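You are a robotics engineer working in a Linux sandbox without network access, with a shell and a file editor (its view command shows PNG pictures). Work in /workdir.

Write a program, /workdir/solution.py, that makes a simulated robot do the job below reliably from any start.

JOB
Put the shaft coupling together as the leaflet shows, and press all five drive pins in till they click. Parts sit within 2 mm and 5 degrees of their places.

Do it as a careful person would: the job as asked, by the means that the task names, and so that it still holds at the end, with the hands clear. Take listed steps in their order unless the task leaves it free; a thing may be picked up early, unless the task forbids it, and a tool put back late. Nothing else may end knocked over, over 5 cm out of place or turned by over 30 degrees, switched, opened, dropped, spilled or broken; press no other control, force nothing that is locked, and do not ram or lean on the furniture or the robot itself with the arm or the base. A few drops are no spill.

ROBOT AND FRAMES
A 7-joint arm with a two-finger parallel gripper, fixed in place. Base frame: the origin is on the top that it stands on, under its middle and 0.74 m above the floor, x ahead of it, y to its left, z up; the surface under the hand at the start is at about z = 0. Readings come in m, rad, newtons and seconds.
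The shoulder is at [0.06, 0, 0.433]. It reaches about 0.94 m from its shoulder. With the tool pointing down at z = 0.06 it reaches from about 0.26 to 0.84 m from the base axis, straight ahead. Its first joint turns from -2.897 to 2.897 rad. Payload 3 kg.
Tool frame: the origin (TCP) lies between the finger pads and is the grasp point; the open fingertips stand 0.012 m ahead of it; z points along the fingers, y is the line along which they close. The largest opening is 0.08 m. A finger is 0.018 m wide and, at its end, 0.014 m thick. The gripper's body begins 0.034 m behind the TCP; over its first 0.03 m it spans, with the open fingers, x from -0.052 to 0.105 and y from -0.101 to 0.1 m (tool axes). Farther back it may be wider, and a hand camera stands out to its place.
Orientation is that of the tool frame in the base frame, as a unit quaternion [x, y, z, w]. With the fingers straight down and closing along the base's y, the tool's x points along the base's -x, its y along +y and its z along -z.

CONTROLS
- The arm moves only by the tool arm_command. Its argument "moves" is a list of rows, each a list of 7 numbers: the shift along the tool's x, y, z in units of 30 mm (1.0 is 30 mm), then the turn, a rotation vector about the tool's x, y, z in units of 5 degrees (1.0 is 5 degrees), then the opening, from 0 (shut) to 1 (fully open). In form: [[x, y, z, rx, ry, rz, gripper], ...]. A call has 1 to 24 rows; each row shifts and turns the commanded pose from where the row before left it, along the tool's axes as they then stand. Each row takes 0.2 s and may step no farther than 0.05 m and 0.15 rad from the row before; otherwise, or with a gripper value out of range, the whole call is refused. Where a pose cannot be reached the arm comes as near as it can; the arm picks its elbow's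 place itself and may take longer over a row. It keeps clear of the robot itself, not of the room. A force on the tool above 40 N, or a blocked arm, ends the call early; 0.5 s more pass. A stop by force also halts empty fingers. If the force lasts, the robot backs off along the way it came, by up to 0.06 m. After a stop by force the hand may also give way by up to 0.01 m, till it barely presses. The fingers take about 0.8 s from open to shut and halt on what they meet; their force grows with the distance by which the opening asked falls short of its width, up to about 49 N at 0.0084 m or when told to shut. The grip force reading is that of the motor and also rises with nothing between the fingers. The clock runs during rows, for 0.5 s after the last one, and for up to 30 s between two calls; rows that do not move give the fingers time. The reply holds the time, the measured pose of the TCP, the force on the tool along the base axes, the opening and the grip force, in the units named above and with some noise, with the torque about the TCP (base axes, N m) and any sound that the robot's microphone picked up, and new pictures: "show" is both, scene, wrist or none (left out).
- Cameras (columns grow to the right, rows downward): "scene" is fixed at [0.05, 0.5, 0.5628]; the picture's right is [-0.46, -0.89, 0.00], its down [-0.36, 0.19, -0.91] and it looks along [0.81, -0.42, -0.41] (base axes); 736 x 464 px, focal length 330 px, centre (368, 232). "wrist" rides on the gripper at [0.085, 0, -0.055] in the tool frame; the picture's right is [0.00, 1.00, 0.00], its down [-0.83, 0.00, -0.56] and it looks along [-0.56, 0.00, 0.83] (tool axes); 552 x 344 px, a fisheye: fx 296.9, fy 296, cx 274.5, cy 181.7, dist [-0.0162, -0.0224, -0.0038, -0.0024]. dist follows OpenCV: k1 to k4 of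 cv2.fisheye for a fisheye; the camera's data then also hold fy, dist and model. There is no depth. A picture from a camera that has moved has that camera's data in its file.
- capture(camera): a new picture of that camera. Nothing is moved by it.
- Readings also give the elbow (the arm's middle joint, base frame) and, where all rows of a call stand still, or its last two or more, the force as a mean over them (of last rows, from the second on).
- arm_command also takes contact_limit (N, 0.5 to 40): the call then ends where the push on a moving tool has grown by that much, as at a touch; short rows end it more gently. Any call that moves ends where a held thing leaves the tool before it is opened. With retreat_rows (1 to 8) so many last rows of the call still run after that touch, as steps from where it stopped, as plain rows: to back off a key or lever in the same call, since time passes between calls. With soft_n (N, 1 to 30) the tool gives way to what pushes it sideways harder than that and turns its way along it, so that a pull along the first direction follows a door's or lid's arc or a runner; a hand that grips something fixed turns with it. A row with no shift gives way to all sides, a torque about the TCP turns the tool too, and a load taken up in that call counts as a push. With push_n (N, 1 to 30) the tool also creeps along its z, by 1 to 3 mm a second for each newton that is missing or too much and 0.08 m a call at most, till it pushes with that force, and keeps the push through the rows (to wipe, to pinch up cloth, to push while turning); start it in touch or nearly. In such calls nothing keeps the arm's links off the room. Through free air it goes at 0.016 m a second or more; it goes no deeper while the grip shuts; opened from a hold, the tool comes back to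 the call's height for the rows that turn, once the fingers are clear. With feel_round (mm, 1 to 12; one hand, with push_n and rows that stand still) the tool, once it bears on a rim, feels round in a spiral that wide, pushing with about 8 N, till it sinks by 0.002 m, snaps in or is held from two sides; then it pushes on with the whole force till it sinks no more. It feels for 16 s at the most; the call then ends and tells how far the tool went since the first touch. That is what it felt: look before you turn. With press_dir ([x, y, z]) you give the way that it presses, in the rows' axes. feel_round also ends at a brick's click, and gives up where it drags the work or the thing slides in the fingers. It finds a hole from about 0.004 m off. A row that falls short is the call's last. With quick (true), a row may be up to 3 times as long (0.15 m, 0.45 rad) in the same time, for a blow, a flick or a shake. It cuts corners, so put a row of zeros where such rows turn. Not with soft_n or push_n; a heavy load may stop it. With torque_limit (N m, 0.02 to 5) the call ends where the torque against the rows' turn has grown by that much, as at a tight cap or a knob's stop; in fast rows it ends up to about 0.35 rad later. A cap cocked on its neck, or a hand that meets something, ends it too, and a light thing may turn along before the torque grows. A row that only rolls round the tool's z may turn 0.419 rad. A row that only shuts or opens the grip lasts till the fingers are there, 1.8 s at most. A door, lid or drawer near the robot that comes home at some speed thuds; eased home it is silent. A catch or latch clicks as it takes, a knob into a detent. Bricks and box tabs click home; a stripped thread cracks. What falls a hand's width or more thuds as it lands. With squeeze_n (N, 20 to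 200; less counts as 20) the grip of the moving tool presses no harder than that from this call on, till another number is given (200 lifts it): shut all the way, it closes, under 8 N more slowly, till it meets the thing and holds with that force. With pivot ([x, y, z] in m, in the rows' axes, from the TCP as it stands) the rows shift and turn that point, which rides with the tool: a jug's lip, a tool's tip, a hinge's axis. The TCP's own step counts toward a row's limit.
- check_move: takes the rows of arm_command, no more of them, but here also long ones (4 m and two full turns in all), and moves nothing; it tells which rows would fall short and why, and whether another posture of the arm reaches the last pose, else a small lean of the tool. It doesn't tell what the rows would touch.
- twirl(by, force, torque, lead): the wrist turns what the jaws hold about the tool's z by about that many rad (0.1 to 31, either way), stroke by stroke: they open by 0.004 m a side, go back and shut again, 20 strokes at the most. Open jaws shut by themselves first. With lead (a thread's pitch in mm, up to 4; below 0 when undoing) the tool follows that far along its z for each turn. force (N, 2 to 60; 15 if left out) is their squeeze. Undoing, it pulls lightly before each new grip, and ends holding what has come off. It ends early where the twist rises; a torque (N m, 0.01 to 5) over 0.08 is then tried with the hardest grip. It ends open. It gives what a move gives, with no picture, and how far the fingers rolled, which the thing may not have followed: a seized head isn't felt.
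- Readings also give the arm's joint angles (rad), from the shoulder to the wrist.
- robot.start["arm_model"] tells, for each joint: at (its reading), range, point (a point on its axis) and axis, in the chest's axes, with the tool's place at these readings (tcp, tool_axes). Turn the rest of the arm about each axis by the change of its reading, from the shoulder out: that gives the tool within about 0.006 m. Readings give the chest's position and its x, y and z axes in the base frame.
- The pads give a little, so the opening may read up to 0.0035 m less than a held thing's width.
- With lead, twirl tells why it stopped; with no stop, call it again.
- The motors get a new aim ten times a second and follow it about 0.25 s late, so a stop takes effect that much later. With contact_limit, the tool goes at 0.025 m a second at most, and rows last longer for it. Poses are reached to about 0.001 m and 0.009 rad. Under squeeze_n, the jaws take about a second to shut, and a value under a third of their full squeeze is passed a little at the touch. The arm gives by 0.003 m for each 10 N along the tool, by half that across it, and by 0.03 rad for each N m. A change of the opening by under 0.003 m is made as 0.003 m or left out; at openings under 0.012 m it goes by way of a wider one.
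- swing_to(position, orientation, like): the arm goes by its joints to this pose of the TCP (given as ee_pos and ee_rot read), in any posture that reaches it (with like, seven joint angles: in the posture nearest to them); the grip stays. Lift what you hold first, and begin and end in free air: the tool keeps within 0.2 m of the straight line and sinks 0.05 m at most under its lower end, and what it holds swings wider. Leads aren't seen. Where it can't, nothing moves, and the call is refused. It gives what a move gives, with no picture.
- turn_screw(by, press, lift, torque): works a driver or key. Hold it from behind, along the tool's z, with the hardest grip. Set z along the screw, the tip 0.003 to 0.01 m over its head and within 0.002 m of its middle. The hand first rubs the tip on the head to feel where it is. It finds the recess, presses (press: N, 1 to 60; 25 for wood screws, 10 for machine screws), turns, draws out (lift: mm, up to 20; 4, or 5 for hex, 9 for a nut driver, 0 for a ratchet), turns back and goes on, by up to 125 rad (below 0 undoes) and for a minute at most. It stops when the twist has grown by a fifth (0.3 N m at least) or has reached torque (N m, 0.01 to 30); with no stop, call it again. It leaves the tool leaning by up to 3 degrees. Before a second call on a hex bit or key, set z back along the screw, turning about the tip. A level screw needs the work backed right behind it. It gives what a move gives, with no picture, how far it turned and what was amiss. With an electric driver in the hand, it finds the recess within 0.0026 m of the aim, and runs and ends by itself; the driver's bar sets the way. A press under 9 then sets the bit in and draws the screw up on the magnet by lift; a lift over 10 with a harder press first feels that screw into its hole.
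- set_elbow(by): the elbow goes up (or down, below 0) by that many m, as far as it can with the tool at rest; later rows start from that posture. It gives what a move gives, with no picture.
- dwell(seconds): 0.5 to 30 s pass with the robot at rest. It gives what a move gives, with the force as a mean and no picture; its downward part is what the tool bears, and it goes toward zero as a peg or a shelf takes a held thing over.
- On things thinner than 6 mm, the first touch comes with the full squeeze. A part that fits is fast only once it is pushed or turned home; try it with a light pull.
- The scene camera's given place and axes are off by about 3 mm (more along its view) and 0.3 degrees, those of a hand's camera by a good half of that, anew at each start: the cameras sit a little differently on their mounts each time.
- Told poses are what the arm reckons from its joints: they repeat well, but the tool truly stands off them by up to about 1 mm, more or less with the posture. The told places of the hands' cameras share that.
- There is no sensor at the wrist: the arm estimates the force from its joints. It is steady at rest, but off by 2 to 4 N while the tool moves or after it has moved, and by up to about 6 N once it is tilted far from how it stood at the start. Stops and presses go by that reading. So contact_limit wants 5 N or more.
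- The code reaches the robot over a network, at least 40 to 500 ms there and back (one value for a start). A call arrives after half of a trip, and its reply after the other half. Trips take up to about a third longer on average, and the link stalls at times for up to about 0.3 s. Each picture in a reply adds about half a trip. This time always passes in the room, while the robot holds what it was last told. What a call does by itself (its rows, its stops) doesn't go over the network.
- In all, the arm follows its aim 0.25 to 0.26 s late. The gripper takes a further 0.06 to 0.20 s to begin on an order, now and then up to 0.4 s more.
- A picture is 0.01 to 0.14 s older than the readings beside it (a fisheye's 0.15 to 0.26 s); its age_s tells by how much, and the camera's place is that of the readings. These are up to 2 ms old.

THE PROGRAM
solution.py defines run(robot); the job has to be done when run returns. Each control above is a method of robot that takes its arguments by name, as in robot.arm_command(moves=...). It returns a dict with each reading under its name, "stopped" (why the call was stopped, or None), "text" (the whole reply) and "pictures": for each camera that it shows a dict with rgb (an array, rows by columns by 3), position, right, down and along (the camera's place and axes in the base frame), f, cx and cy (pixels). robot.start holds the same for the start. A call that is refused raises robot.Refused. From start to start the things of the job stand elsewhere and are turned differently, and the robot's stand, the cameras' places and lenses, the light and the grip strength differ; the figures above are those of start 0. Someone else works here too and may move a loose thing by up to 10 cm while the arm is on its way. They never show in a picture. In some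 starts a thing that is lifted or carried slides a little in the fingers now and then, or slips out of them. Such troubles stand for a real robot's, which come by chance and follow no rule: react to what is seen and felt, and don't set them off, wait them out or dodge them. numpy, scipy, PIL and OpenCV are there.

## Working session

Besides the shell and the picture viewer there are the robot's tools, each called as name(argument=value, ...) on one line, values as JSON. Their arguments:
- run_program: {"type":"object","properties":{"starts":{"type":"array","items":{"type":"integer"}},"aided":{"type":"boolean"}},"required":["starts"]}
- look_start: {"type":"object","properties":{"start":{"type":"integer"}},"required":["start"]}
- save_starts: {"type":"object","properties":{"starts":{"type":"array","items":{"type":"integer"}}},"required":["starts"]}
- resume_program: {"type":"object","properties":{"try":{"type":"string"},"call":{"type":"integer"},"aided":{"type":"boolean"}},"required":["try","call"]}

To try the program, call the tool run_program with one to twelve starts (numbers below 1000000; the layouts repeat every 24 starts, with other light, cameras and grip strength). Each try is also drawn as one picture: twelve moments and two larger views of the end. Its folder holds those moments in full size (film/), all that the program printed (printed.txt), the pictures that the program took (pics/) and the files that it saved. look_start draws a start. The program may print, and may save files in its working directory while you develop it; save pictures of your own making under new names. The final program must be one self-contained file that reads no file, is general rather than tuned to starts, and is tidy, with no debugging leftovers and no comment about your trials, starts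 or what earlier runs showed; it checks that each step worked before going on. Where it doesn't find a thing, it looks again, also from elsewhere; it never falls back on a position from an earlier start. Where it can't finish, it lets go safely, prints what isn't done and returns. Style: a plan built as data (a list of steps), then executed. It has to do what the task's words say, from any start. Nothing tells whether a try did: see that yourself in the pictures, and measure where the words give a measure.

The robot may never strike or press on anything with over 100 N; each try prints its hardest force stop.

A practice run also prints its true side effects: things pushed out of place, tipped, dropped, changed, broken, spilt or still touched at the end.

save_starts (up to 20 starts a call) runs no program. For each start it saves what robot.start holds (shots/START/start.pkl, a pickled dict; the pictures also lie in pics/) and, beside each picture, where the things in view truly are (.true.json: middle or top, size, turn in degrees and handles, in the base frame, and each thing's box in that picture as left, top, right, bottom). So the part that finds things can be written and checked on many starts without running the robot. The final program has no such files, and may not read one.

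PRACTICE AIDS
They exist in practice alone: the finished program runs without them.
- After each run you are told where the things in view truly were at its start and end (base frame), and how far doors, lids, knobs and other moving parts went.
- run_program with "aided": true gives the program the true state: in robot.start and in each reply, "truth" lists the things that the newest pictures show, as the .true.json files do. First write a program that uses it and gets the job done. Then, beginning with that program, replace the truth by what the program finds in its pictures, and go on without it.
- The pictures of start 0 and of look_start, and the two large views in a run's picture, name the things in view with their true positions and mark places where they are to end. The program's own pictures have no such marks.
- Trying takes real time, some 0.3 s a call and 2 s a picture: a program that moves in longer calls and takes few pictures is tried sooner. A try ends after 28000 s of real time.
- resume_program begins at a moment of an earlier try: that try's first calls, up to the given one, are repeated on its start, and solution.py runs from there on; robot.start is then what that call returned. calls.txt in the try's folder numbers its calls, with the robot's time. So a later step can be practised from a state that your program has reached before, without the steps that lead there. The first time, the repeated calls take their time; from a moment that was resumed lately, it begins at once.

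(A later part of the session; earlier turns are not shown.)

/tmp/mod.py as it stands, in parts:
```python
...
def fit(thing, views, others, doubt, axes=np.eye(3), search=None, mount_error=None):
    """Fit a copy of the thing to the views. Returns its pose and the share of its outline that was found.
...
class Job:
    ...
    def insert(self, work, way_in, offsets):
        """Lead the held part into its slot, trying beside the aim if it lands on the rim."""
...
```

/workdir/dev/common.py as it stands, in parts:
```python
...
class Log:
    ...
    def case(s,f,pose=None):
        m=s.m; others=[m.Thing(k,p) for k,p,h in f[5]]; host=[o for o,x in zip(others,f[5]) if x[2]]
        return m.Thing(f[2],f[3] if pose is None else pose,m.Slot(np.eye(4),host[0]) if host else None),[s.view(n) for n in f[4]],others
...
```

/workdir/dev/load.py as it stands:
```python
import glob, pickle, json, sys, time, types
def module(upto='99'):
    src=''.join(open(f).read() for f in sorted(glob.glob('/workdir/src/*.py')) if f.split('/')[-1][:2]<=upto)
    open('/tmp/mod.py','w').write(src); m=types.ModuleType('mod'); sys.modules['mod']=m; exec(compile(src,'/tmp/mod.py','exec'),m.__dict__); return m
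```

View /workdir/pics/a.png

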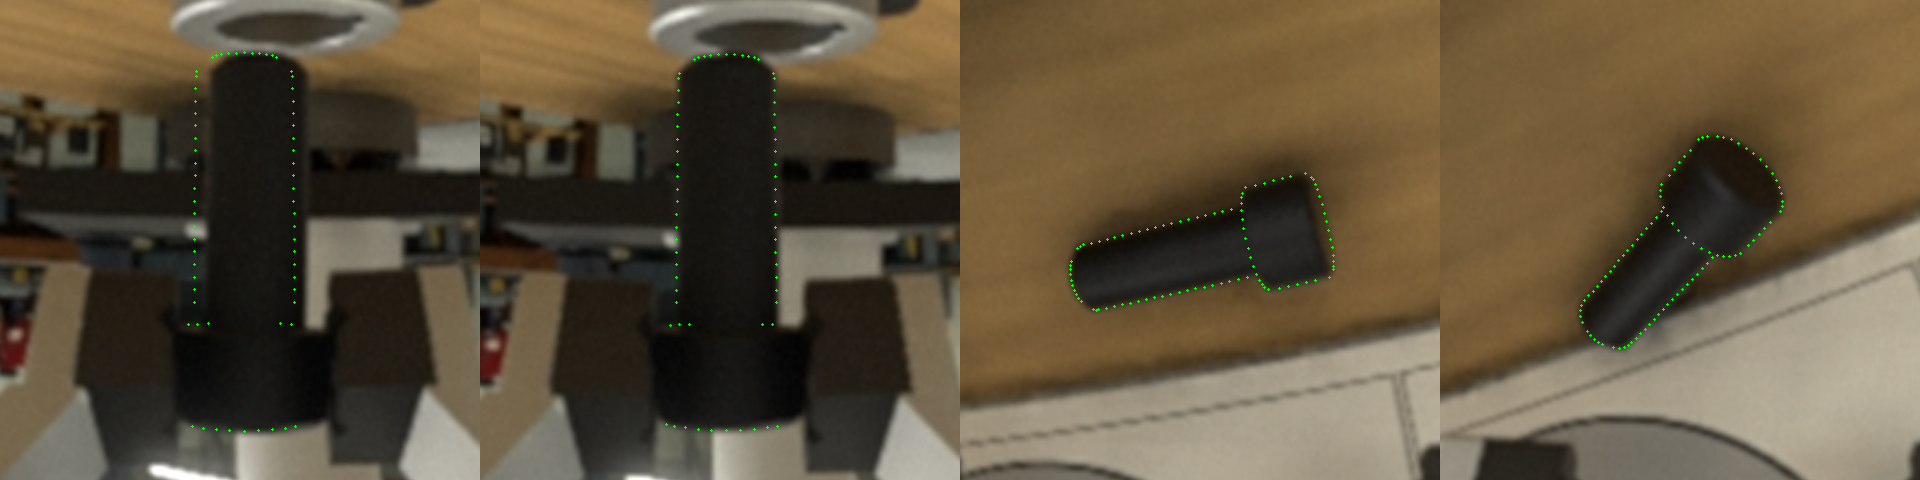

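```bash
cd /workdir && cat src/30_fit.py; grep -h -B1 -A4 "measure_grip alloy.*sup 0.29\|measure_grip pin.*sup 0.55" runs/021_*/trace.txt | sed -E 's/ +/ /g' | cut -c1-150; grep -l "measure_grip alloy.*sup 0.29\|measure_grip pin.*sup 0.55" runs/021_*/trace.txt
```

```text
# ---------------------------------------------------------------------------------------------
# Fine measurement: fitting a thing's outline to the edges in close pictures
# ---------------------------------------------------------------------------------------------

EDGE_STEP = 0.5     # pixels between samples across an edge
EDGE_FLOOR = 0.035  # contrast per pixel below which there is no edge
MOUNT_DOUBT = np.array([0.003] * 3 + [0.2 * DEG] * 3)


class Edges:
    """A thing's visible outline in one view, with the picture's edge strength across it."""

    def __init__(self, view, thing, others, reach):
        local, tangents = outline(thing.shape, apply(inverse(thing.pose), [view.eye])[0])
        points, tangents = apply(thing.pose, local), tangents @ thing.pose[:3, :3].T
        seen = sample(view.clear, view.project(points)) > 0.99
        for other in others:
            back = inverse(other.pose)
            grow = -0.0005 if other is thing.host else 0.0007
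            seen &= ~shadowed(other.shape, apply(back, [view.eye])[0], apply(back, points), grow)
        self.points, tangents = points[seen], tangents[seen]
        self.pixels = view.project(self.points)
        along = view.project(self.points + 1e-4 * tangents) - self.pixels
        along /= np.linalg.norm(along, axis=1, keepdims=True) + 1e-12
        across = along[:, ::-1] * [1, -1]
        # Pixels by which the outline moves across itself, per metre that a point moves.
        self.gain = np.stack([((view.project(self.points + 1e-5 * axis) - self.pixels) * across).sum(1) / 1e-5
                              for axis in np.eye(3)], -1)
        self.offsets = np.arange(-reach, reach + 0.01, EDGE_STEP)
        steps = np.arange(-reach - 1, reach + 1.01, EDGE_STEP)
        line = self.pixels[:, None] + steps[:, None] * across[:, None]
        profile = sum(sample(view.contrast, line + side * along[:, None]) for side in (-1.5, -0.5, 0.5, 1.5)) / 4
        slope = (profile[:, 4:] - profile[:, :-4] + profile[:, 3:-1] - profile[:, 1:-3]) / 3
        self.strength = np.linalg.norm(slope, axis=-1)

    def jacobian(self, about, axes):
        """Pixels of motion across the outline per shift along, and turn about, the given axes."""
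        return np.hstack([self.gain @ axes, np.cross(self.points - about, self.gain) @ axes])

    def nearest(self, spread):
        """Offset of the likeliest edge from each outline point, and how much to trust it."""
        power, rows = self.strength, np.arange(len(self.points))
        peak = (power[:, 1:-1] >= power[:, :-2]) & (power[:, 1:-1] > power[:, 2:])
        merit = peak * power[:, 1:-1] * np.exp(-0.5 * (self.offsets[1:-1] / spread) ** 2)
        best = merit.argmax(1) + 1
        before, top, after = power[rows, best - 1], power[rows, best], power[rows, best + 1]
        fraction = np.clip(0.5 * (after - before) / np.maximum(2 * top - before - after, 1e-9), -0.5, 0.5)
        return self.offsets[best] + EDGE_STEP * fraction, peak.any(1) * ramp(top, EDGE_FLOOR, 3 * EDGE_FLOOR)


def vote(thing, view, others, axes, search):
    """The pose, within the search ranges, at which most of the outline lies on edges."""
    distance = np.linalg.norm(thing.middle - view.eye)
    reach = int(np.clip(1.5 * view.focal[0] * np.max(search[:3]) / distance, 6, 36))
    edges = Edges(view, thing, others, reach)
    if len(edges.points) < 12:
        return thing.pose
    jacobian = edges.jacobian(thing.middle, axes)
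    counts = np.clip(search * np.sqrt((jacobian ** 2).mean(0)) / 1.2, 0, 9).round().astype(int)
    changes = np.array(list(product(*[np.linspace(-s, s, 2 * n + 1) if n else [0.0] for s, n in zip(search, counts)])))
    index = np.clip(np.round((changes @ jacobian.T + reach) / EDGE_STEP).astype(int), 0, len(edges.offsets) - 1)
    merit = np.sqrt(np.minimum(edges.strength, 0.3))[np.arange(len(edges.points)), index].mean(1)
    best = changes[np.argmax(merit * (1 - 0.03 * ((changes / np.maximum(search, 1e-9)) ** 2).sum(1)))]
    return nudge(thing.pose, np.append(axes @ best[:3], axes @ best[3:]), thing.middle)


def fit(thing, views, others, doubt, axes=np.eye(3), search=None, mount_error=None):
    """Fit a copy of the thing to the views. Returns its pose and the share of its outline that was found.

    doubt is how far the pose may be off (standard deviations of shifts along and turns about the
    axes). With mount_error, that array is fitted too, in place.
    """
    trial = Thing(thing.kind, thing.pose, thing.slot)
    if search is not None:
        trial.pose = vote(trial, views[0], others, axes, np.array(search))
    doubt = np.maximum(np.append(doubt, np.zeros(6) if mount_error is None else MOUNT_DOUBT), 1e-7)
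    support = 0.0
    for spread in (3.0, 2.5, 2.0, 1.5, 1.2, 1.2, 1.2) if mount_error is None else np.linspace(4, 1.2, 10):
        rows, offsets, trust = [], [], []
        for view in views:
            edges = Edges(view, trial, others, int(2 * spread + 1))
            offset, weight = edges.nearest(spread)
            rows.append(np.hstack([edges.jacobian(trial.middle, axes), -edges.jacobian(view.eye, view.tool[:3, :3])]))
            offsets.append(offset)
            trust.append(weight)
        rows, offsets, trust = np.vstack(rows) * doubt, np.concatenate(offsets), np.concatenate(trust)
        if len(offsets) < 12:
            return thing.pose, 0.0
        support = float(np.mean((trust > 0) & (np.abs(offsets) < 1.3)))
        turned = Rotation.from_matrix(trial.pose[:3, :3] @ thing.pose[:3, :3].T).as_rotvec()
        drift = np.concatenate([(trial.middle - thing.middle) @ axes, turned @ axes,
                                np.zeros(6) if mount_error is None else mount_error]) / doubt
        drift[doubt <= 1e-7] = 0
        step = np.zeros(12)
        for _ in range(4):
            weight = trust / (1 + ((offsets - rows @ step) / (0.5 * spread)) ** 2) / 1.5 ** 2
            step = np.linalg.solve((rows.T * weight) @ rows + np.eye(12), (rows.T * weight) @ offsets - drift)
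        step *= doubt
        trial.pose = nudge(trial.pose, np.append(axes @ step[:3], axes @ step[3:6]), trial.middle)
        if mount_error is not None:
            mount_error += step[6:]
            for view in views:
                view.remount(mount_error)
    return trial.pose, support


def bolt_circle_turn(thing, views):
    """By how much, within a tenth of a turn, a coupling half's holes are turned from where they are thought."""
    top, total = thing.shape.holes[-1][2], 0j
    for view in views:
        face, circle = (view.project(apply(thing.pose, ring(radius, top, 180))) for radius in (0.054, 0.040))
        plain = np.median(sample(view.contrast, face), 0)
        unlike = np.linalg.norm(sample(view.contrast, circle) - plain, axis=1)
        seen = sample(view.clear, circle)
        total += (seen * (unlike - np.average(unlike, weights=seen + 1e-6)) * np.exp(5j * np.arange(180) * 2 * DEG)).sum()
    return np.angle(total) / 5


def keyway(thing, views):
    """The turn from a coupling half's x axis to its keyway, a dark notch in the bore; None if in doubt."""
    top, turns = thing.shape.holes[0][2], np.arange(5) * 72 * DEG
    notches = apply(thing.pose @ turn(2, turns), lattice([0.0156, 0.0162, 0.0168], [-0.002, 0, 0.002], [top]))
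    shades = np.mean([sample(view.brightness, view.project(notches)).mean(1) for view in views], 0)
    darkest, next_darkest = np.sort(shades)[:2]
    return turns[shades.argmin()] if next_darkest - darkest > 0.2 else None
[400] insert False way 17.2 off [-0.17 0.41 30.7 ] F [2.7, 1.2, -7.4]
[402] measure_grip alloy v33 sup 0.29 d [-0.28 -0.11 0.44] r [0. 0.07 0.69] TRUE-ERR [0.5 0.07 5.03] yaw 4.9 
[402] measure_grip alloy v33 sup 0.86 d [ 0.57 -0. 4.67] r [-0.11 1.72 5.34] TRUE-ERR [-0.3 0.33 0.8 ] yaw 0.2 
[402] fit_level steel v33 sup 0.87 d [-0.26 -0.21 -0.07] r [0. 0. 0.59] TRUE-ERR [-0.7 -0.44 0.09] yaw 1.1 
[411] insert True way 18.0 off [-0.29 0.18 0.4 ] F [3.4, 0.7, -6.1]
[416] fit_seated alloy v34 sup 0.92 d [ 0.03 0.3 -0.27] r [ 0.01 -0.19 -0.47] TRUE-ERR [-0.67 -0.14 -0.08] yaw 0.7 
--
[515] measure_grip pin v44 sup 0.71 d [-0.02 -0.81 0.08] r [ 0. -0.39 -0. ] TRUE-ERR [-0.03 0.84 0.38] 
[515] measure_grip pin v44 sup 0.55 d [ 7.44 -0.46 -3.94] r [ 0. 3.58 -0. ] TRUE-ERR [ 1.04 -7.42 -1.24] 
[515] fit_level alloy v44 sup 0.92 d [ 0.01 -0.57 0.26] r [ 0. 0. -0.04] TRUE-ERR [0.18 0.56 0.45] yaw -0.5 
[522] insert True way 10.0 off [-0.5 -0.13 0.18] F [-0.8, 0.9, 0.8]
[527] PLAN w18 pin at [762.55 241.67 73.85] -> alloy3 cost 0.7 (0.1,0.1) tilts 15,15 q [ 0.39 0.93 0.01 1.35 -0.35 0.86 -1.46] [ 0.4 0.98 -0. 1.32 -0.
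[532] fit_seated pin v45 sup 0.70 d [-0.97 -0.56 -0.49] r [ 1.38 -3.4 -0.07] TRUE-ERR [1.57 0.11 3.36] 
--
[542] pick True 0.0167
[546] measure_grip pin v46 sup 0.55 d [0.41 0.55 1.38] r [-0. -1.17 -0. ] TRUE-ERR [ 1.36 -0.16 2.79] 
[546] measure_grip pin v46 sup 0.58 d [0.55 0.47 1.59] r [-0. -2.02 -0. ] TRUE-ERR [ 1.58 -0.15 2.62] 
[546] fit_level alloy v46 sup 0.83 d [-0.34 0.27 -0.34] r [-0. 0. -1.99] TRUE-ERR [-0.16 0.82 0.12] yaw 0.5 
[564] insert True way 10.0 off [ 1.32 -0.76 1.69] F [-2.5, -1.9, 4.4]
[570] fit_seated pin v47 sup 0.74 d [ 0.06 0.3 -0.63] r [-1.62 0.29 0.02] TRUE-ERR [-0.35 0.62 0.89] 
runs/021_start43/trace.txt
runs/021_start48/trace.txt
```

```bash
cd /workdir && export OMP_NUM_THREADS=1; cat > /tmp/a.py <<'E'
import sys; sys.path.insert(0,'/workdir/dev')
from common import *
m=module('70'); R=[]
for d in sorted(glob.glob('runs/021_*')):
    L=Log(m,d[5:])
    for f in [f for f in L.fits if f[1]=='measure_grip'][::2]:
        t,v,o=L.case(f); ax=f[7]; dbt=list(f[6]); dbt[1]=.0008
        p,s=m.fit(t,v,[],dbt,ax,search=[0,.002,0,0,0,0])
        dd=(p-f[9])[:3,3]@ax*1000; R.append((s-f[10],*dd))
        if abs(s-f[10])>.08 or np.abs(dd).max()>.4: print(d,f[2],f[4],round(f[10],2),round(s,2),dd,(p-f[3])[:3,3]@ax*1000)
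    del L
R=np.array(R); print(len(R),R.mean(0),R.std(0))
E
python /tmp/a.py
```

```text
runs/021_start62 plug [27] 0.77 0.83 [-1.34 -0.34  0.47] [-0.3  -0.47  0.65]
runs/021_start69 pin [78] 0.33 0.85 [ 0.12  1.4  -0.2 ] [ 0.3   1.59 -0.6 ]
runs/021_start71 pin [68] 0.81 0.88 [-0.44  0.31  0.21] [0.21 1.08 0.1 ]
runs/021_start71 pin [78] 0.74 0.84 [ 0.24  0.15 -0.14] [0.62 0.97 2.12]
154 [ 0.01 -0.    0.02 -0.01] [0.05 0.12 0.13 0.05]
```

```bash
cd /workdir && wc -l src/*.py && cat build.sh && cat src/60_plan.py
```

```text
  221 src/10_shapes.py
  102 src/20_view.py
  127 src/30_fit.py
  217 src/40_find.py
  158 src/50_arm.py
  420 src/60_plan.py
  550 src/70_job.py
 1795 total
#!/bin/sh
# ./build.sh [dev]  -> solution.py (dev: with tracing to trace.txt / log.pkl in the try's folder)
cd /workdir && cat src/*.py > solution.py && if [ "$1" = dev ]; then cat dev/debug.py >> solution.py; fi && python -m py_compile solution.py && rm -rf __pycache__


# ---------------------------------------------------------------------------------------------
# The map of the bench, and the room that the arm has on it
# ---------------------------------------------------------------------------------------------

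def spheres(centres, radius):
    centres = np.reshape(centres, (-1, 3))
    return np.column_stack([centres, np.full(len(centres), radius)])


def finger_spheres(opening):
    finger = np.vstack([lattice([-0.009, 0, 0.009], [0.0, 0.007, 0.014], [0.012, 0.001]),
                        lattice([-0.011, 0.011], [0.002, 0.014, 0.026], [-0.011, -0.024])]) + [0, opening / 2, 0]
    return spheres(np.vstack([finger, finger * [1, -1, 1]]), 0.0015)


HAND_SPHERES = np.vstack([
    spheres(lattice([-0.009, 0.009], np.linspace(-0.091, 0.091, 13), [-0.043]), 0.012),     # the gripper's body
    spheres(lattice([0], np.linspace(-0.080, 0.080, 9), [-0.064]), 0.027),
    spheres(lattice([0], np.linspace(-0.076, 0.076, 7), [-0.088]), 0.032),
    spheres(lattice([-0.043], [-0.008, 0.008], [-0.049, -0.067]), 0.0145),                  # the box on its back
    spheres([[0.040, 0, -0.084], [0.060, 0, -0.074]], 0.014), spheres([0.090, 0, -0.060], 0.023),   # the camera
    spheres(lattice([0], [-0.058, 0.058], [-0.128]), 0.045), spheres([0, 0, -0.125], 0.052),        # the wrist
    spheres(lattice([0], [0], [-0.17, -0.22]), 0.06)])
ROBOT_BODY = [(shift(), STAND),
              (shift(0.06), Shape(drums=[(0.085, 0.1, 0.3, None), (0.13, 0.3, 0.5, None)])),
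              (shift(-0.16, 0.19), Shape(drums=[(0.03, 0.0, 0.7, None)]))]


def overhang(*excesses):
    """Signed distance to a block, from the amounts by which points exceed it in perpendicular directions."""
    return np.sqrt(sum(np.maximum(e, 0) ** 2 for e in excesses)) + np.minimum(np.maximum.reduce(excesses), 0)


def distance_to(shape, points):
    x, y, z = np.moveaxis(points, -1, 0)
    aside = np.hypot(x, y)
    parts = [overhang(aside - radius, np.maximum(z0 - z, z - z1)) for radius, z0, z1, _ in shape.drums]
    parts += [overhang(*np.moveaxis(np.maximum(low - points, points - high), -1, 0)) for low, high in shape.boxes]
    return np.minimum.reduce(parts)


def distance_to_leaflet(points):
    x, y, z = np.moveaxis(points, -1, 0)
    front, back = np.arctan2(LEAFLET_RUN, LEAFLET_HEIGHT), np.arctan2(LEAFLET_DEPTH - LEAFLET_RUN, LEAFLET_HEIGHT)
    section = np.maximum.reduce([z * np.sin(front) - x * np.cos(front), z - LEAFLET_HEIGHT,
                                 z * np.sin(back) + (x - LEAFLET_DEPTH) * np.cos(back)])
    return overhang(section, np.abs(y) - LEAFLET_HALF_WIDTH) - 0.003


class Bench:
    """What is known to be on the bench."""

    def __init__(self):
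        self.things, self.leaflet, self.posts, self.inland = [], None, np.zeros((0, 3)), None

    def all(self, kind):
        return [thing for thing in self.things if thing.kind == kind]

    def but(self, thing):
        return [other for other in self.things if other is not thing]

    def riders(self, thing):
        """The thing and all that it carries."""
        return [thing] + [rider for other in self.things if other.host is thing for rider in self.riders(other)]

    def relocate(self, thing, pose):
        """Note a thing's new pose; what it rests on and what it carries have moved with it."""
        motion = pose @ inverse(thing.pose)
        while thing.host is not None:
            thing = thing.host
        for rider in self.riders(thing):
            rider.pose = motion @ rider.pose

    def distance(self, points, skip=None):
        """From each point to the nearest thing other than the bench top; exact up to 0.15."""
        flat = points.reshape(-1, 3)
        nearest = np.full(len(flat), 0.15)
        for pose, shape in ROBOT_BODY:
            nearest = np.minimum(nearest, distance_to(shape, flat - pose[:3, 3]))
        if self.leaflet is not None:
            nearest = np.minimum(nearest, distance_to_leaflet(apply(inverse(self.leaflet), flat)))
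        for thing in self.but(skip):
            near = np.abs(flat - thing.middle).max(1) < (0.29 if thing.kind == "block" else 0.21)
            local = apply(inverse(thing.pose), flat[near])
            nearest[near] = np.minimum(nearest[near], distance_to(thing.shape, local))
        for x, y, height in self.posts:
            near = (np.abs(flat[:, 0] - x) < 0.16) & (np.abs(flat[:, 1] - y) < 0.16)
            aside = np.hypot(flat[near, 0] - x, flat[near, 1] - y)
            nearest[near] = np.minimum(nearest[near], overhang(aside - 0.015, flat[near, 2] - height))
        return nearest.reshape(points.shape[:-1])

    def room(self, tools, body, skip=None):
        """For each tool pose, how far a body of spheres that rides on it stays off things and off the bench top."""
        centres = apply(tools, body[..., :3])
        return (self.distance(centres, skip) - body[..., 3]).min(-1), (centres[..., 2] - body[..., 3]).min(-1)

    def free_spots(self, near, count):
        """Roomy places (x, y) in easy reach, those near the given point first."""
        places = np.vstack([ring(radius, 0.01, 72, centre=(0.06, 0)) for radius in np.arange(0.40, 0.67, 0.04)])
        places = places[(map_lookup(self.inland, places[:, :2]) > 0.10) & (np.abs(heading(places) - 0.4) < 1.4)]
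        room = self.distance(places)
        merit = np.where(room > 0.05, np.minimum(room, 0.13) - 0.08 * np.linalg.norm(places - near, axis=1), -np.inf)
        chosen = []
        while len(chosen) < count and merit.max(initial=-np.inf) > -np.inf:
            chosen.append(places[merit.argmax()])
            merit[np.linalg.norm(places - chosen[-1], axis=1) < 0.09] = -np.inf
        return [place[:2] for place in chosen]


# ---------------------------------------------------------------------------------------------
# Planning grips, postures and ways
# ---------------------------------------------------------------------------------------------

@dataclass
class Handling:
    count: int
    width: float        # between the pads
    finger_z: float     # lowest point of the fingers above a standing part's origin
    grip_z: float       # where along its axis a lying part is gripped
    aside: float = 0.0  # how far the held part is kept to the side so that the camera sees past it


HANDLING = {"bush": Handling(5, 0.022, 0.011, 0.022), "plug": Handling(1, 0.028, 0.025, 0.040),
            "alloy": Handling(1, 0.046, 0.021, 0.0, aside=0.05), "pin": Handling(5, 0.018, 0.030, 0.0375)}
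FREE_LIFT = 0.014   # straight up, beyond the mouth of a hole
HOVER = 0.045       # and from there back along the tool
PIN_LOOSE, PIN_HOME = 0.0020, -0.0195    # height of a pin's tip in the alloy half's frame
TILTS = np.array([0, 15, -15, 30, -25, 45]) * DEG
RARE_TILTS = np.array([7, -7, 20, -20, 25, -30, 37]) * DEG
PLAYS = [(0.0, 0.010), (0.7, 0.005), (0.8, 0.020)]     # cost, and by how much the open jaws are wider than the thing
SPINS = turn(2, np.arange(0, 360, 10) * DEG)


@dataclass(eq=False)
class Slot:
    """A place for a part: a hole or spigot of a host, or a spot on the bench."""
    local: np.ndarray   # the part's pose there, in the host's frame
    host: Thing = None
    hole: int = None
    depth: float = 0.0  # the way from the mouth to the seat

    @property
    def pose(self):
        return self.local if self.host is None else self.host.pose @ self.local

    @property
    def lying(self):
        return self.local[2, 2] < 0.7


@dataclass
class Stance:
    """A tool pose to work at, reached by way of a hovering pose and one straight above it."""
    work: np.ndarray
    lift: float
    joints: np.ndarray  # when hovering
    cost: float
    index: int          # among the poses that were rated

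    @property
    def hover(self):
        return hovering(self.work, self.lift)


@dataclass
class Grip:
    pose: np.ndarray    # of the tool, in the thing's frame
    width: float        # of the thing between the pads
    play: float = 0.010  # by which the open jaws are wider than that

    @property
    def opening(self):
        return self.width + self.play


@dataclass
class Transfer:
    thing: Thing
    grip: Grip
    pick: Stance
    slot: Slot
    spin: np.ndarray    # of the thing about its axis, in the slot
    place: Stance
    cost: float


def hovering(work, lift, aside=0.0):
    return shift(z=lift) @ work @ shift(-aside, 0, -HOVER)


def entry(slot, grip):
    """How far the part can be led into the slot before the fingers come too near to the host."""
    return np.clip(apply(grip.pose, finger_spheres(0.02)[:, :3])[:, 2].min() - 0.0025, 0.0, slot.depth)


def release_pose(slot, spin, grip):
    return shift(z=slot.depth - entry(slot, grip)) @ slot.pose @ spin @ grip.pose


def load_spheres(thing, grip):
    return spheres(apply(inverse(grip.pose), thing.shape.skin()), 0.002)


def lying_grip(thing, station, yaw, tilt, aside=0.0, roll=0.0):
    """The tool's pose in a lying thing's frame, over a station on its axis, with the fingers just off the bench."""
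    x, y = (thing.pose[i, 3] + station * thing.pose[i, 2] for i in (0, 1))
    height = thing.pose[2, 3] - thing.shape.lying_z + 0.0018 + finger_drop(tilt) + 0.024 * np.abs(roll)
    return inverse(thing.pose) @ spot(x, y, thing.yaw + yaw, height) @ shift(aside) @ turn(0, roll) @ pointing(tilt)


def standing_grips(thing):
    """Grips with which the thing can be stood up, as (cost, grip)."""
    handling = HANDLING[thing.kind]
    if thing.lying:
        return [(cost, Grip(lying_grip(thing, handling.grip_z, np.pi, tilt * DEG), handling.width))
                for cost, tilt in ((0.0, 45), (0.5, 35))]
    holds = [(0.0, 0.0, TILTS), (2.0, 0.0, RARE_TILTS), (2.8, 0.003, np.append(TILTS, RARE_TILTS))]
    return [(cost + lean_cost(tilt),
             Grip(shift(z=handling.finger_z + higher + finger_drop(tilt)) @ pointing(tilt), handling.width))
            for cost, higher, tilts in holds for tilt in tilts]


def shifting_holds(thing):
    """Families of grips that only take a lying thing out of a tight corner, as (width, costs, tool poses).

    They go across the thing or onto its ends; where they are askew, the closing jaws turn it straight.
    """
    def either_way(values):
        return np.union1d(values, np.negative(values))

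    shape, handling = thing.shape, HANDLING[thing.kind]
    across = [(0.0, handling.width, [min(handling.grip_z, shape.length - 0.005)], 0.0, [0.0], [0, 8])]
    if thing.kind == "pin":
        across.append((0.3, 2 * shape.drums[0][0], [0.019, 0.008], 0.0, [0.0], [0, 8]))
    ends = [(0.4, shape.length, [shape.length / 2], np.pi / 2, [0.0, 0.004, 0.0075], [0])] * (thing.kind != "plug")
    for holds, extra, skews, tilt_step in ((across + ends, 0.0, [0, 12], 7.5), (ends, 1.2, [0, 6, 12, 20], 2.5),
                                           (across, 1.2, [6, 20, 30, 40], 7.5)):
        for cost, width, stations, yaw, asides, rolls in holds:
            station, aside, roll, skew, flip, tilt = np.array(list(product(
                stations, either_way(asides), either_way(rolls) * DEG, either_way(skews) * DEG, (0.0, np.pi),
                np.arange(-22.5, 46, tilt_step) * DEG))).T
            yield (width, cost + extra + lean_cost(tilt) + 50 * np.abs(aside) + 5 * np.abs(roll) + 3 * np.abs(skew),
                   lying_grip(thing, station, yaw + flip + skew, tilt, aside, roll))


def lean_cost(tilt):
    return np.maximum(1.2 * tilt, -1.8 * tilt)


class Planner:
    def __init__(self, bench, arm):
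        self.bench, self.arm, self.kinematics = bench, arm, Kinematics(arm.reading)
        self.barred = []    # tool poses that the robot turned out not to reach
        self.refused = []   # swings that it wouldn't make, as pairs of postures

    def forearm_room(self, joints):
        _, points, axes = self.kinematics.forward(joints)
        wrist, elbow = points[:, 5], points[:, 3]
        along = [wrist + share * (elbow - wrist) for share in np.linspace(0, 1, 5)]
        centres = np.stack([centre + side * 0.045 * axes[:, 5] for centre in along for side in (-1, 1)], 1)
        return np.minimum(self.bench.distance(centres), centres[..., 2]).min(1) - 0.07

    def postures(self, works, hovers):
        """The best posture at each hovering pose from which the work pose is in reach, and its cost."""
        guesses, goals = self.kinematics.guesses(works)
        low, reached = self.kinematics.solve(goals, guesses, relax=24)
        high, cost = low.copy(), np.full(len(low), np.inf)
        if reached.any():
            high[reached], followed = self.kinematics.solve(np.repeat(hovers, 5, 0)[reached], low[reached])
            both = np.stack([low[reached], high[reached]])
            room = self.forearm_room(both.reshape(-1, 7)).reshape(2, -1).min(0)
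            strain = (3 * np.maximum(0.45 - self.kinematics.slack(both), 0).sum(-1) + 0.7 * np.abs(both[..., 2])
                      + 0.2 * np.abs(both[..., 4]) + 3 * np.maximum(1.0 - both[..., 3], 0)).max(0)
            smooth = followed & (np.abs(both[0] - both[1]).max(1) < 0.7) & (both[..., 3].min(0) > 0.45)
            cost[reached] = np.where(smooth & (room > 0), strain + ramp(room, 0.04, 0.0), np.inf)
        best = cost.reshape(-1, 5).argmin(1) + 5 * np.arange(len(works))
        return high[best], cost[best]

    def stances(self, works, lift, opening, skip=None, load=None, aside=0.0, extra=0.0):
        """Those of the work poses that can be reached without touching anything, the best first."""
        lifted = shift(z=lift) @ works
        fingers = self.bench.room(np.stack([works, lifted]), finger_spheres(opening), skip)[0].min(0)
        clear = fingers > -0.001
        for pose in self.barred:
            distance, angle = gap(works, pose)
            clear &= (distance > 0.01) | (angle > 12 * DEG)
        kept = np.flatnonzero(clear)
        cost = (extra + 1.5 * ramp(fingers, 0.007, -0.001) ** 2)[kept]
        path = np.stack([works, lifted, hovering(works, lift)] + [hovering(works, lift, aside)] * (aside > 0))[:, kept]
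        hand, height = (room.min(0) for room in self.bench.room(path, HAND_SPHERES, skip))
        cost += 1.5 * ramp(hand, 0.03, 0.0) + 4 * ramp(hand, 0.003, -0.003)
        cost[(hand < -0.003) | (height < 0.002)] = np.inf
        if load is not None:
            cost[self.bench.room(path[2:], load, skip)[0].min(0) < 0] = np.inf
        ranked = np.argsort(cost)[:min((cost < np.inf).sum(), 720)]
        for first in range(0, len(ranked), 120):
            batch = ranked[first:first + 120]
            joints, strain = self.postures(path[0, batch], path[2, batch])
            stances = [Stance(works[index], lift, posture, total, index)
                       for index, posture, total in zip(kept[batch], joints, cost[batch] + strain) if total < np.inf]
            if stances:
                return sorted(stances, key=lambda stance: stance.cost)
        return []

    def shifting_grips(self, thing):
        """The few best grips for taking a lying thing to another spot, as (cost, grip)."""
        rated = []
        for (width, costs, poses), (extra, play) in product(shifting_holds(thing), PLAYS):
            if not rated or min(option[0] for option in rated) > extra + costs.min() + 0.4:
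                straddles = distance_to(thing.shape, apply(poses, finger_spheres(width + play)[:, :3])).min(1) > 0.0005
                costs, poses = costs[straddles] + extra, poses[straddles]
                stances = self.stances(thing.pose @ poses, FREE_LIFT, width + play, thing, extra=costs)
                rated += [(s.cost, costs[s.index], Grip(poses[s.index], width, play)) for s in stances[:3]]
        return [option[1:] for option in sorted(rated, key=lambda option: option[0])[:3]]

    def picks(self, thing, grip):
        """Stances for taking the thing with this grip, from any side if it stands."""
        works = thing.pose @ (SPINS[:1] if thing.lying else SPINS) @ grip.pose
        lift = FREE_LIFT + (thing.slot.depth if thing.slot else 0.0)
        return self.stances(works, lift, grip.opening, thing, load_spheres(thing, grip))

    def places(self, thing, grip, slots):
        """Stances for setting the thing, so gripped, into slots of one kind, as (stance, slot, spin)."""
        if not slots:
            return []
        options, way_in = list(product(slots, SPINS[:1] if slots[0].lying else SPINS)), entry(slots[0], grip)
        works = shift(z=slots[0].depth - way_in) @ np.array([slot.pose @ spin for slot, spin in options]) @ grip.pose
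        stances = self.stances(works, way_in + FREE_LIFT, grip.opening, thing, load_spheres(thing, grip),
                               HANDLING[thing.kind].aside if slots[0].host else 0.0)
        return [(stance, *options[stance.index]) for stance in stances]

    def transfer(self, things, slots):
        """The best way to take one of the things straight to one of the slots, or None."""
        best, known = None, {}
        grips = [(style, thing, grip) for thing in things if slots
                 for style, grip in (self.shifting_grips(thing) if slots[0].lying else standing_grips(thing))]
        for style, thing, grip in sorted(grips, key=lambda option: option[0]):
            picks = self.picks(thing, grip) if best is None or style + 0.5 < best.cost else []
            key = np.round(grip.pose, 3).tobytes()
            if picks and key not in known:
                known[key] = self.places(thing, grip, slots)[:48]
            for pick, (place, slot, spin) in product(picks, known.get(key, [])):
                if thing.kind == "alloy" and slot.host and place.index != pick.index:
                    continue    # keyed: it has to arrive turned as the slot is
                cost = (style + pick.cost + place.cost + 0.03 * np.abs(pick.joints - self.arm.joints).sum()
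                        + 0.08 * np.abs(place.joints - pick.joints).sum())
                if best is None or cost < best.cost:
                    side = SPINS[pick.index]
                    best = Transfer(thing, replace(grip, pose=side @ grip.pose), pick, slot, spin @ inverse(side),
                                    place, cost)
        return best

    def bench_slots(self, thing, rest):
        """Free spots on the bench for the thing, in this pose of rest."""
        yaws = np.arange(12 if rest[2, 2] < 0.99 else 1) * 30 * DEG
        spots = [spot(x, y, yaw) for x, y in self.bench.free_spots(thing.middle, 5) for yaw in yaws]
        poses = np.reshape(spots, (-1, 4, 4)) @ rest
        roomy = self.bench.distance(apply(poses, thing.shape.skin()), thing).min(-1) > 0.025
        return [Slot(pose) for pose in poses[roomy]]

    def stopovers(self, thing, lying):
        """Spots on the bench from which the thing is easy to take on."""
        slots = self.bench_slots(thing, laid_down(thing.kind) if lying else np.eye(4))
        if lying and slots:
            grip = standing_grips(Thing(thing.kind, slots[0].pose))[0][1]
            picks = self.stances(np.array([slot.pose for slot in slots]) @ grip.pose, FREE_LIFT, grip.opening, thing)
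            return [slots[pick.index] for pick in picks if pick.cost < picks[0].cost + 0.6]
        return slots

    def next_transfer(self, things, goals, halfway=()):
        """Straight to a goal if that can be done with ease; else to a better place to go on from."""
        options = [(0.0, self.transfer(things, goals))]

        def best():
            rated = [(extra + option.cost, option) for extra, option in options if option is not None]
            return min(rated, key=lambda pair: pair[0], default=(np.inf, None))

        if best()[0] > 3.0:
            options.append((2.0, self.transfer([thing for thing in things if thing.lying], list(halfway))))
        for thing, lying in product(things, (False, True)):
            cost, option = best()
            wanted = thing.lying if lying else thing.kind != "pin"
            if wanted and cost > 3.5 and (option is None or option.pick.cost > 1.2):
                options.append((2.5, self.transfer([thing], self.stopovers(thing, lying))))
        return best()[1]

    def way_is_clear(self, start, end, load, skip, margin):
        """Whether a swing keeps the margin; near ends that have less room than that, it has to gain room."""
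        if any(np.abs(swing - [start, end]).max() < 0.1 for swing in self.refused):
            return False
        joints = np.linspace(start, end, int(np.abs(end - start).max() / 0.04) + 3)
        tools = self.kinematics.forward(joints)[0]
        body = np.vstack([finger_spheres(self.arm.opening), HAND_SPHERES] + ([] if load is None else [load]))
        room = np.minimum.reduce([*self.bench.room(tools, body, skip), self.forearm_room(joints)])
        gone = np.append(0, np.cumsum(gap(tools[1:], tools[:-1])[0]))
        near_ends = np.minimum(room[0] + 0.1 * gone, room[-1] + 0.1 * (gone[-1] - gone)) - 0.003
        return bool((room >= np.minimum(near_ends, margin)).all())

    def way(self, end, load=None, skip=None):
        """Postures that lead from the present one to the end, as low as the things on the bench allow."""
        def raised(joints, margin):
            tool = self.kinematics.forward(joints[None])[0][0]
            outward = np.append(tool[:2, 3] - self.kinematics.points[0, :2], 0)
            inward = outward * np.clip(0.52 / np.linalg.norm(outward) - 1, -0.2, 0.8)
            offsets = np.array([rise * UP + pull * inward for rise in (0.06, 0.13, 0.21, 0.30) for pull in (0, 1)])
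            vias, reached = self.kinematics.solve(shift(*offsets.T) @ tool, np.tile(joints, (len(offsets), 1)), 6)
            return [(0.0, [])] + [(0.1 + np.linalg.norm(offset), [via]) for offset, via, ok in
                                  zip(offsets, vias, reached) if ok and self.way_is_clear(joints, via, load, skip, margin)]

        start = self.arm.joints
        for margin in (0.025, 0.012, 0.003):
            if self.way_is_clear(start, end, load, skip, margin):
                return [end]
            pairs = sorted(product(raised(start, margin), raised(end, margin)), key=lambda pair: pair[0][0] + pair[1][0])
            for (_, out), (_, back) in pairs[1:]:
                if self.way_is_clear((out or [start])[0], (back or [end])[0], load, skip, margin):
                    return out + back + [end]
        raise Impasse("no clear way there")
```

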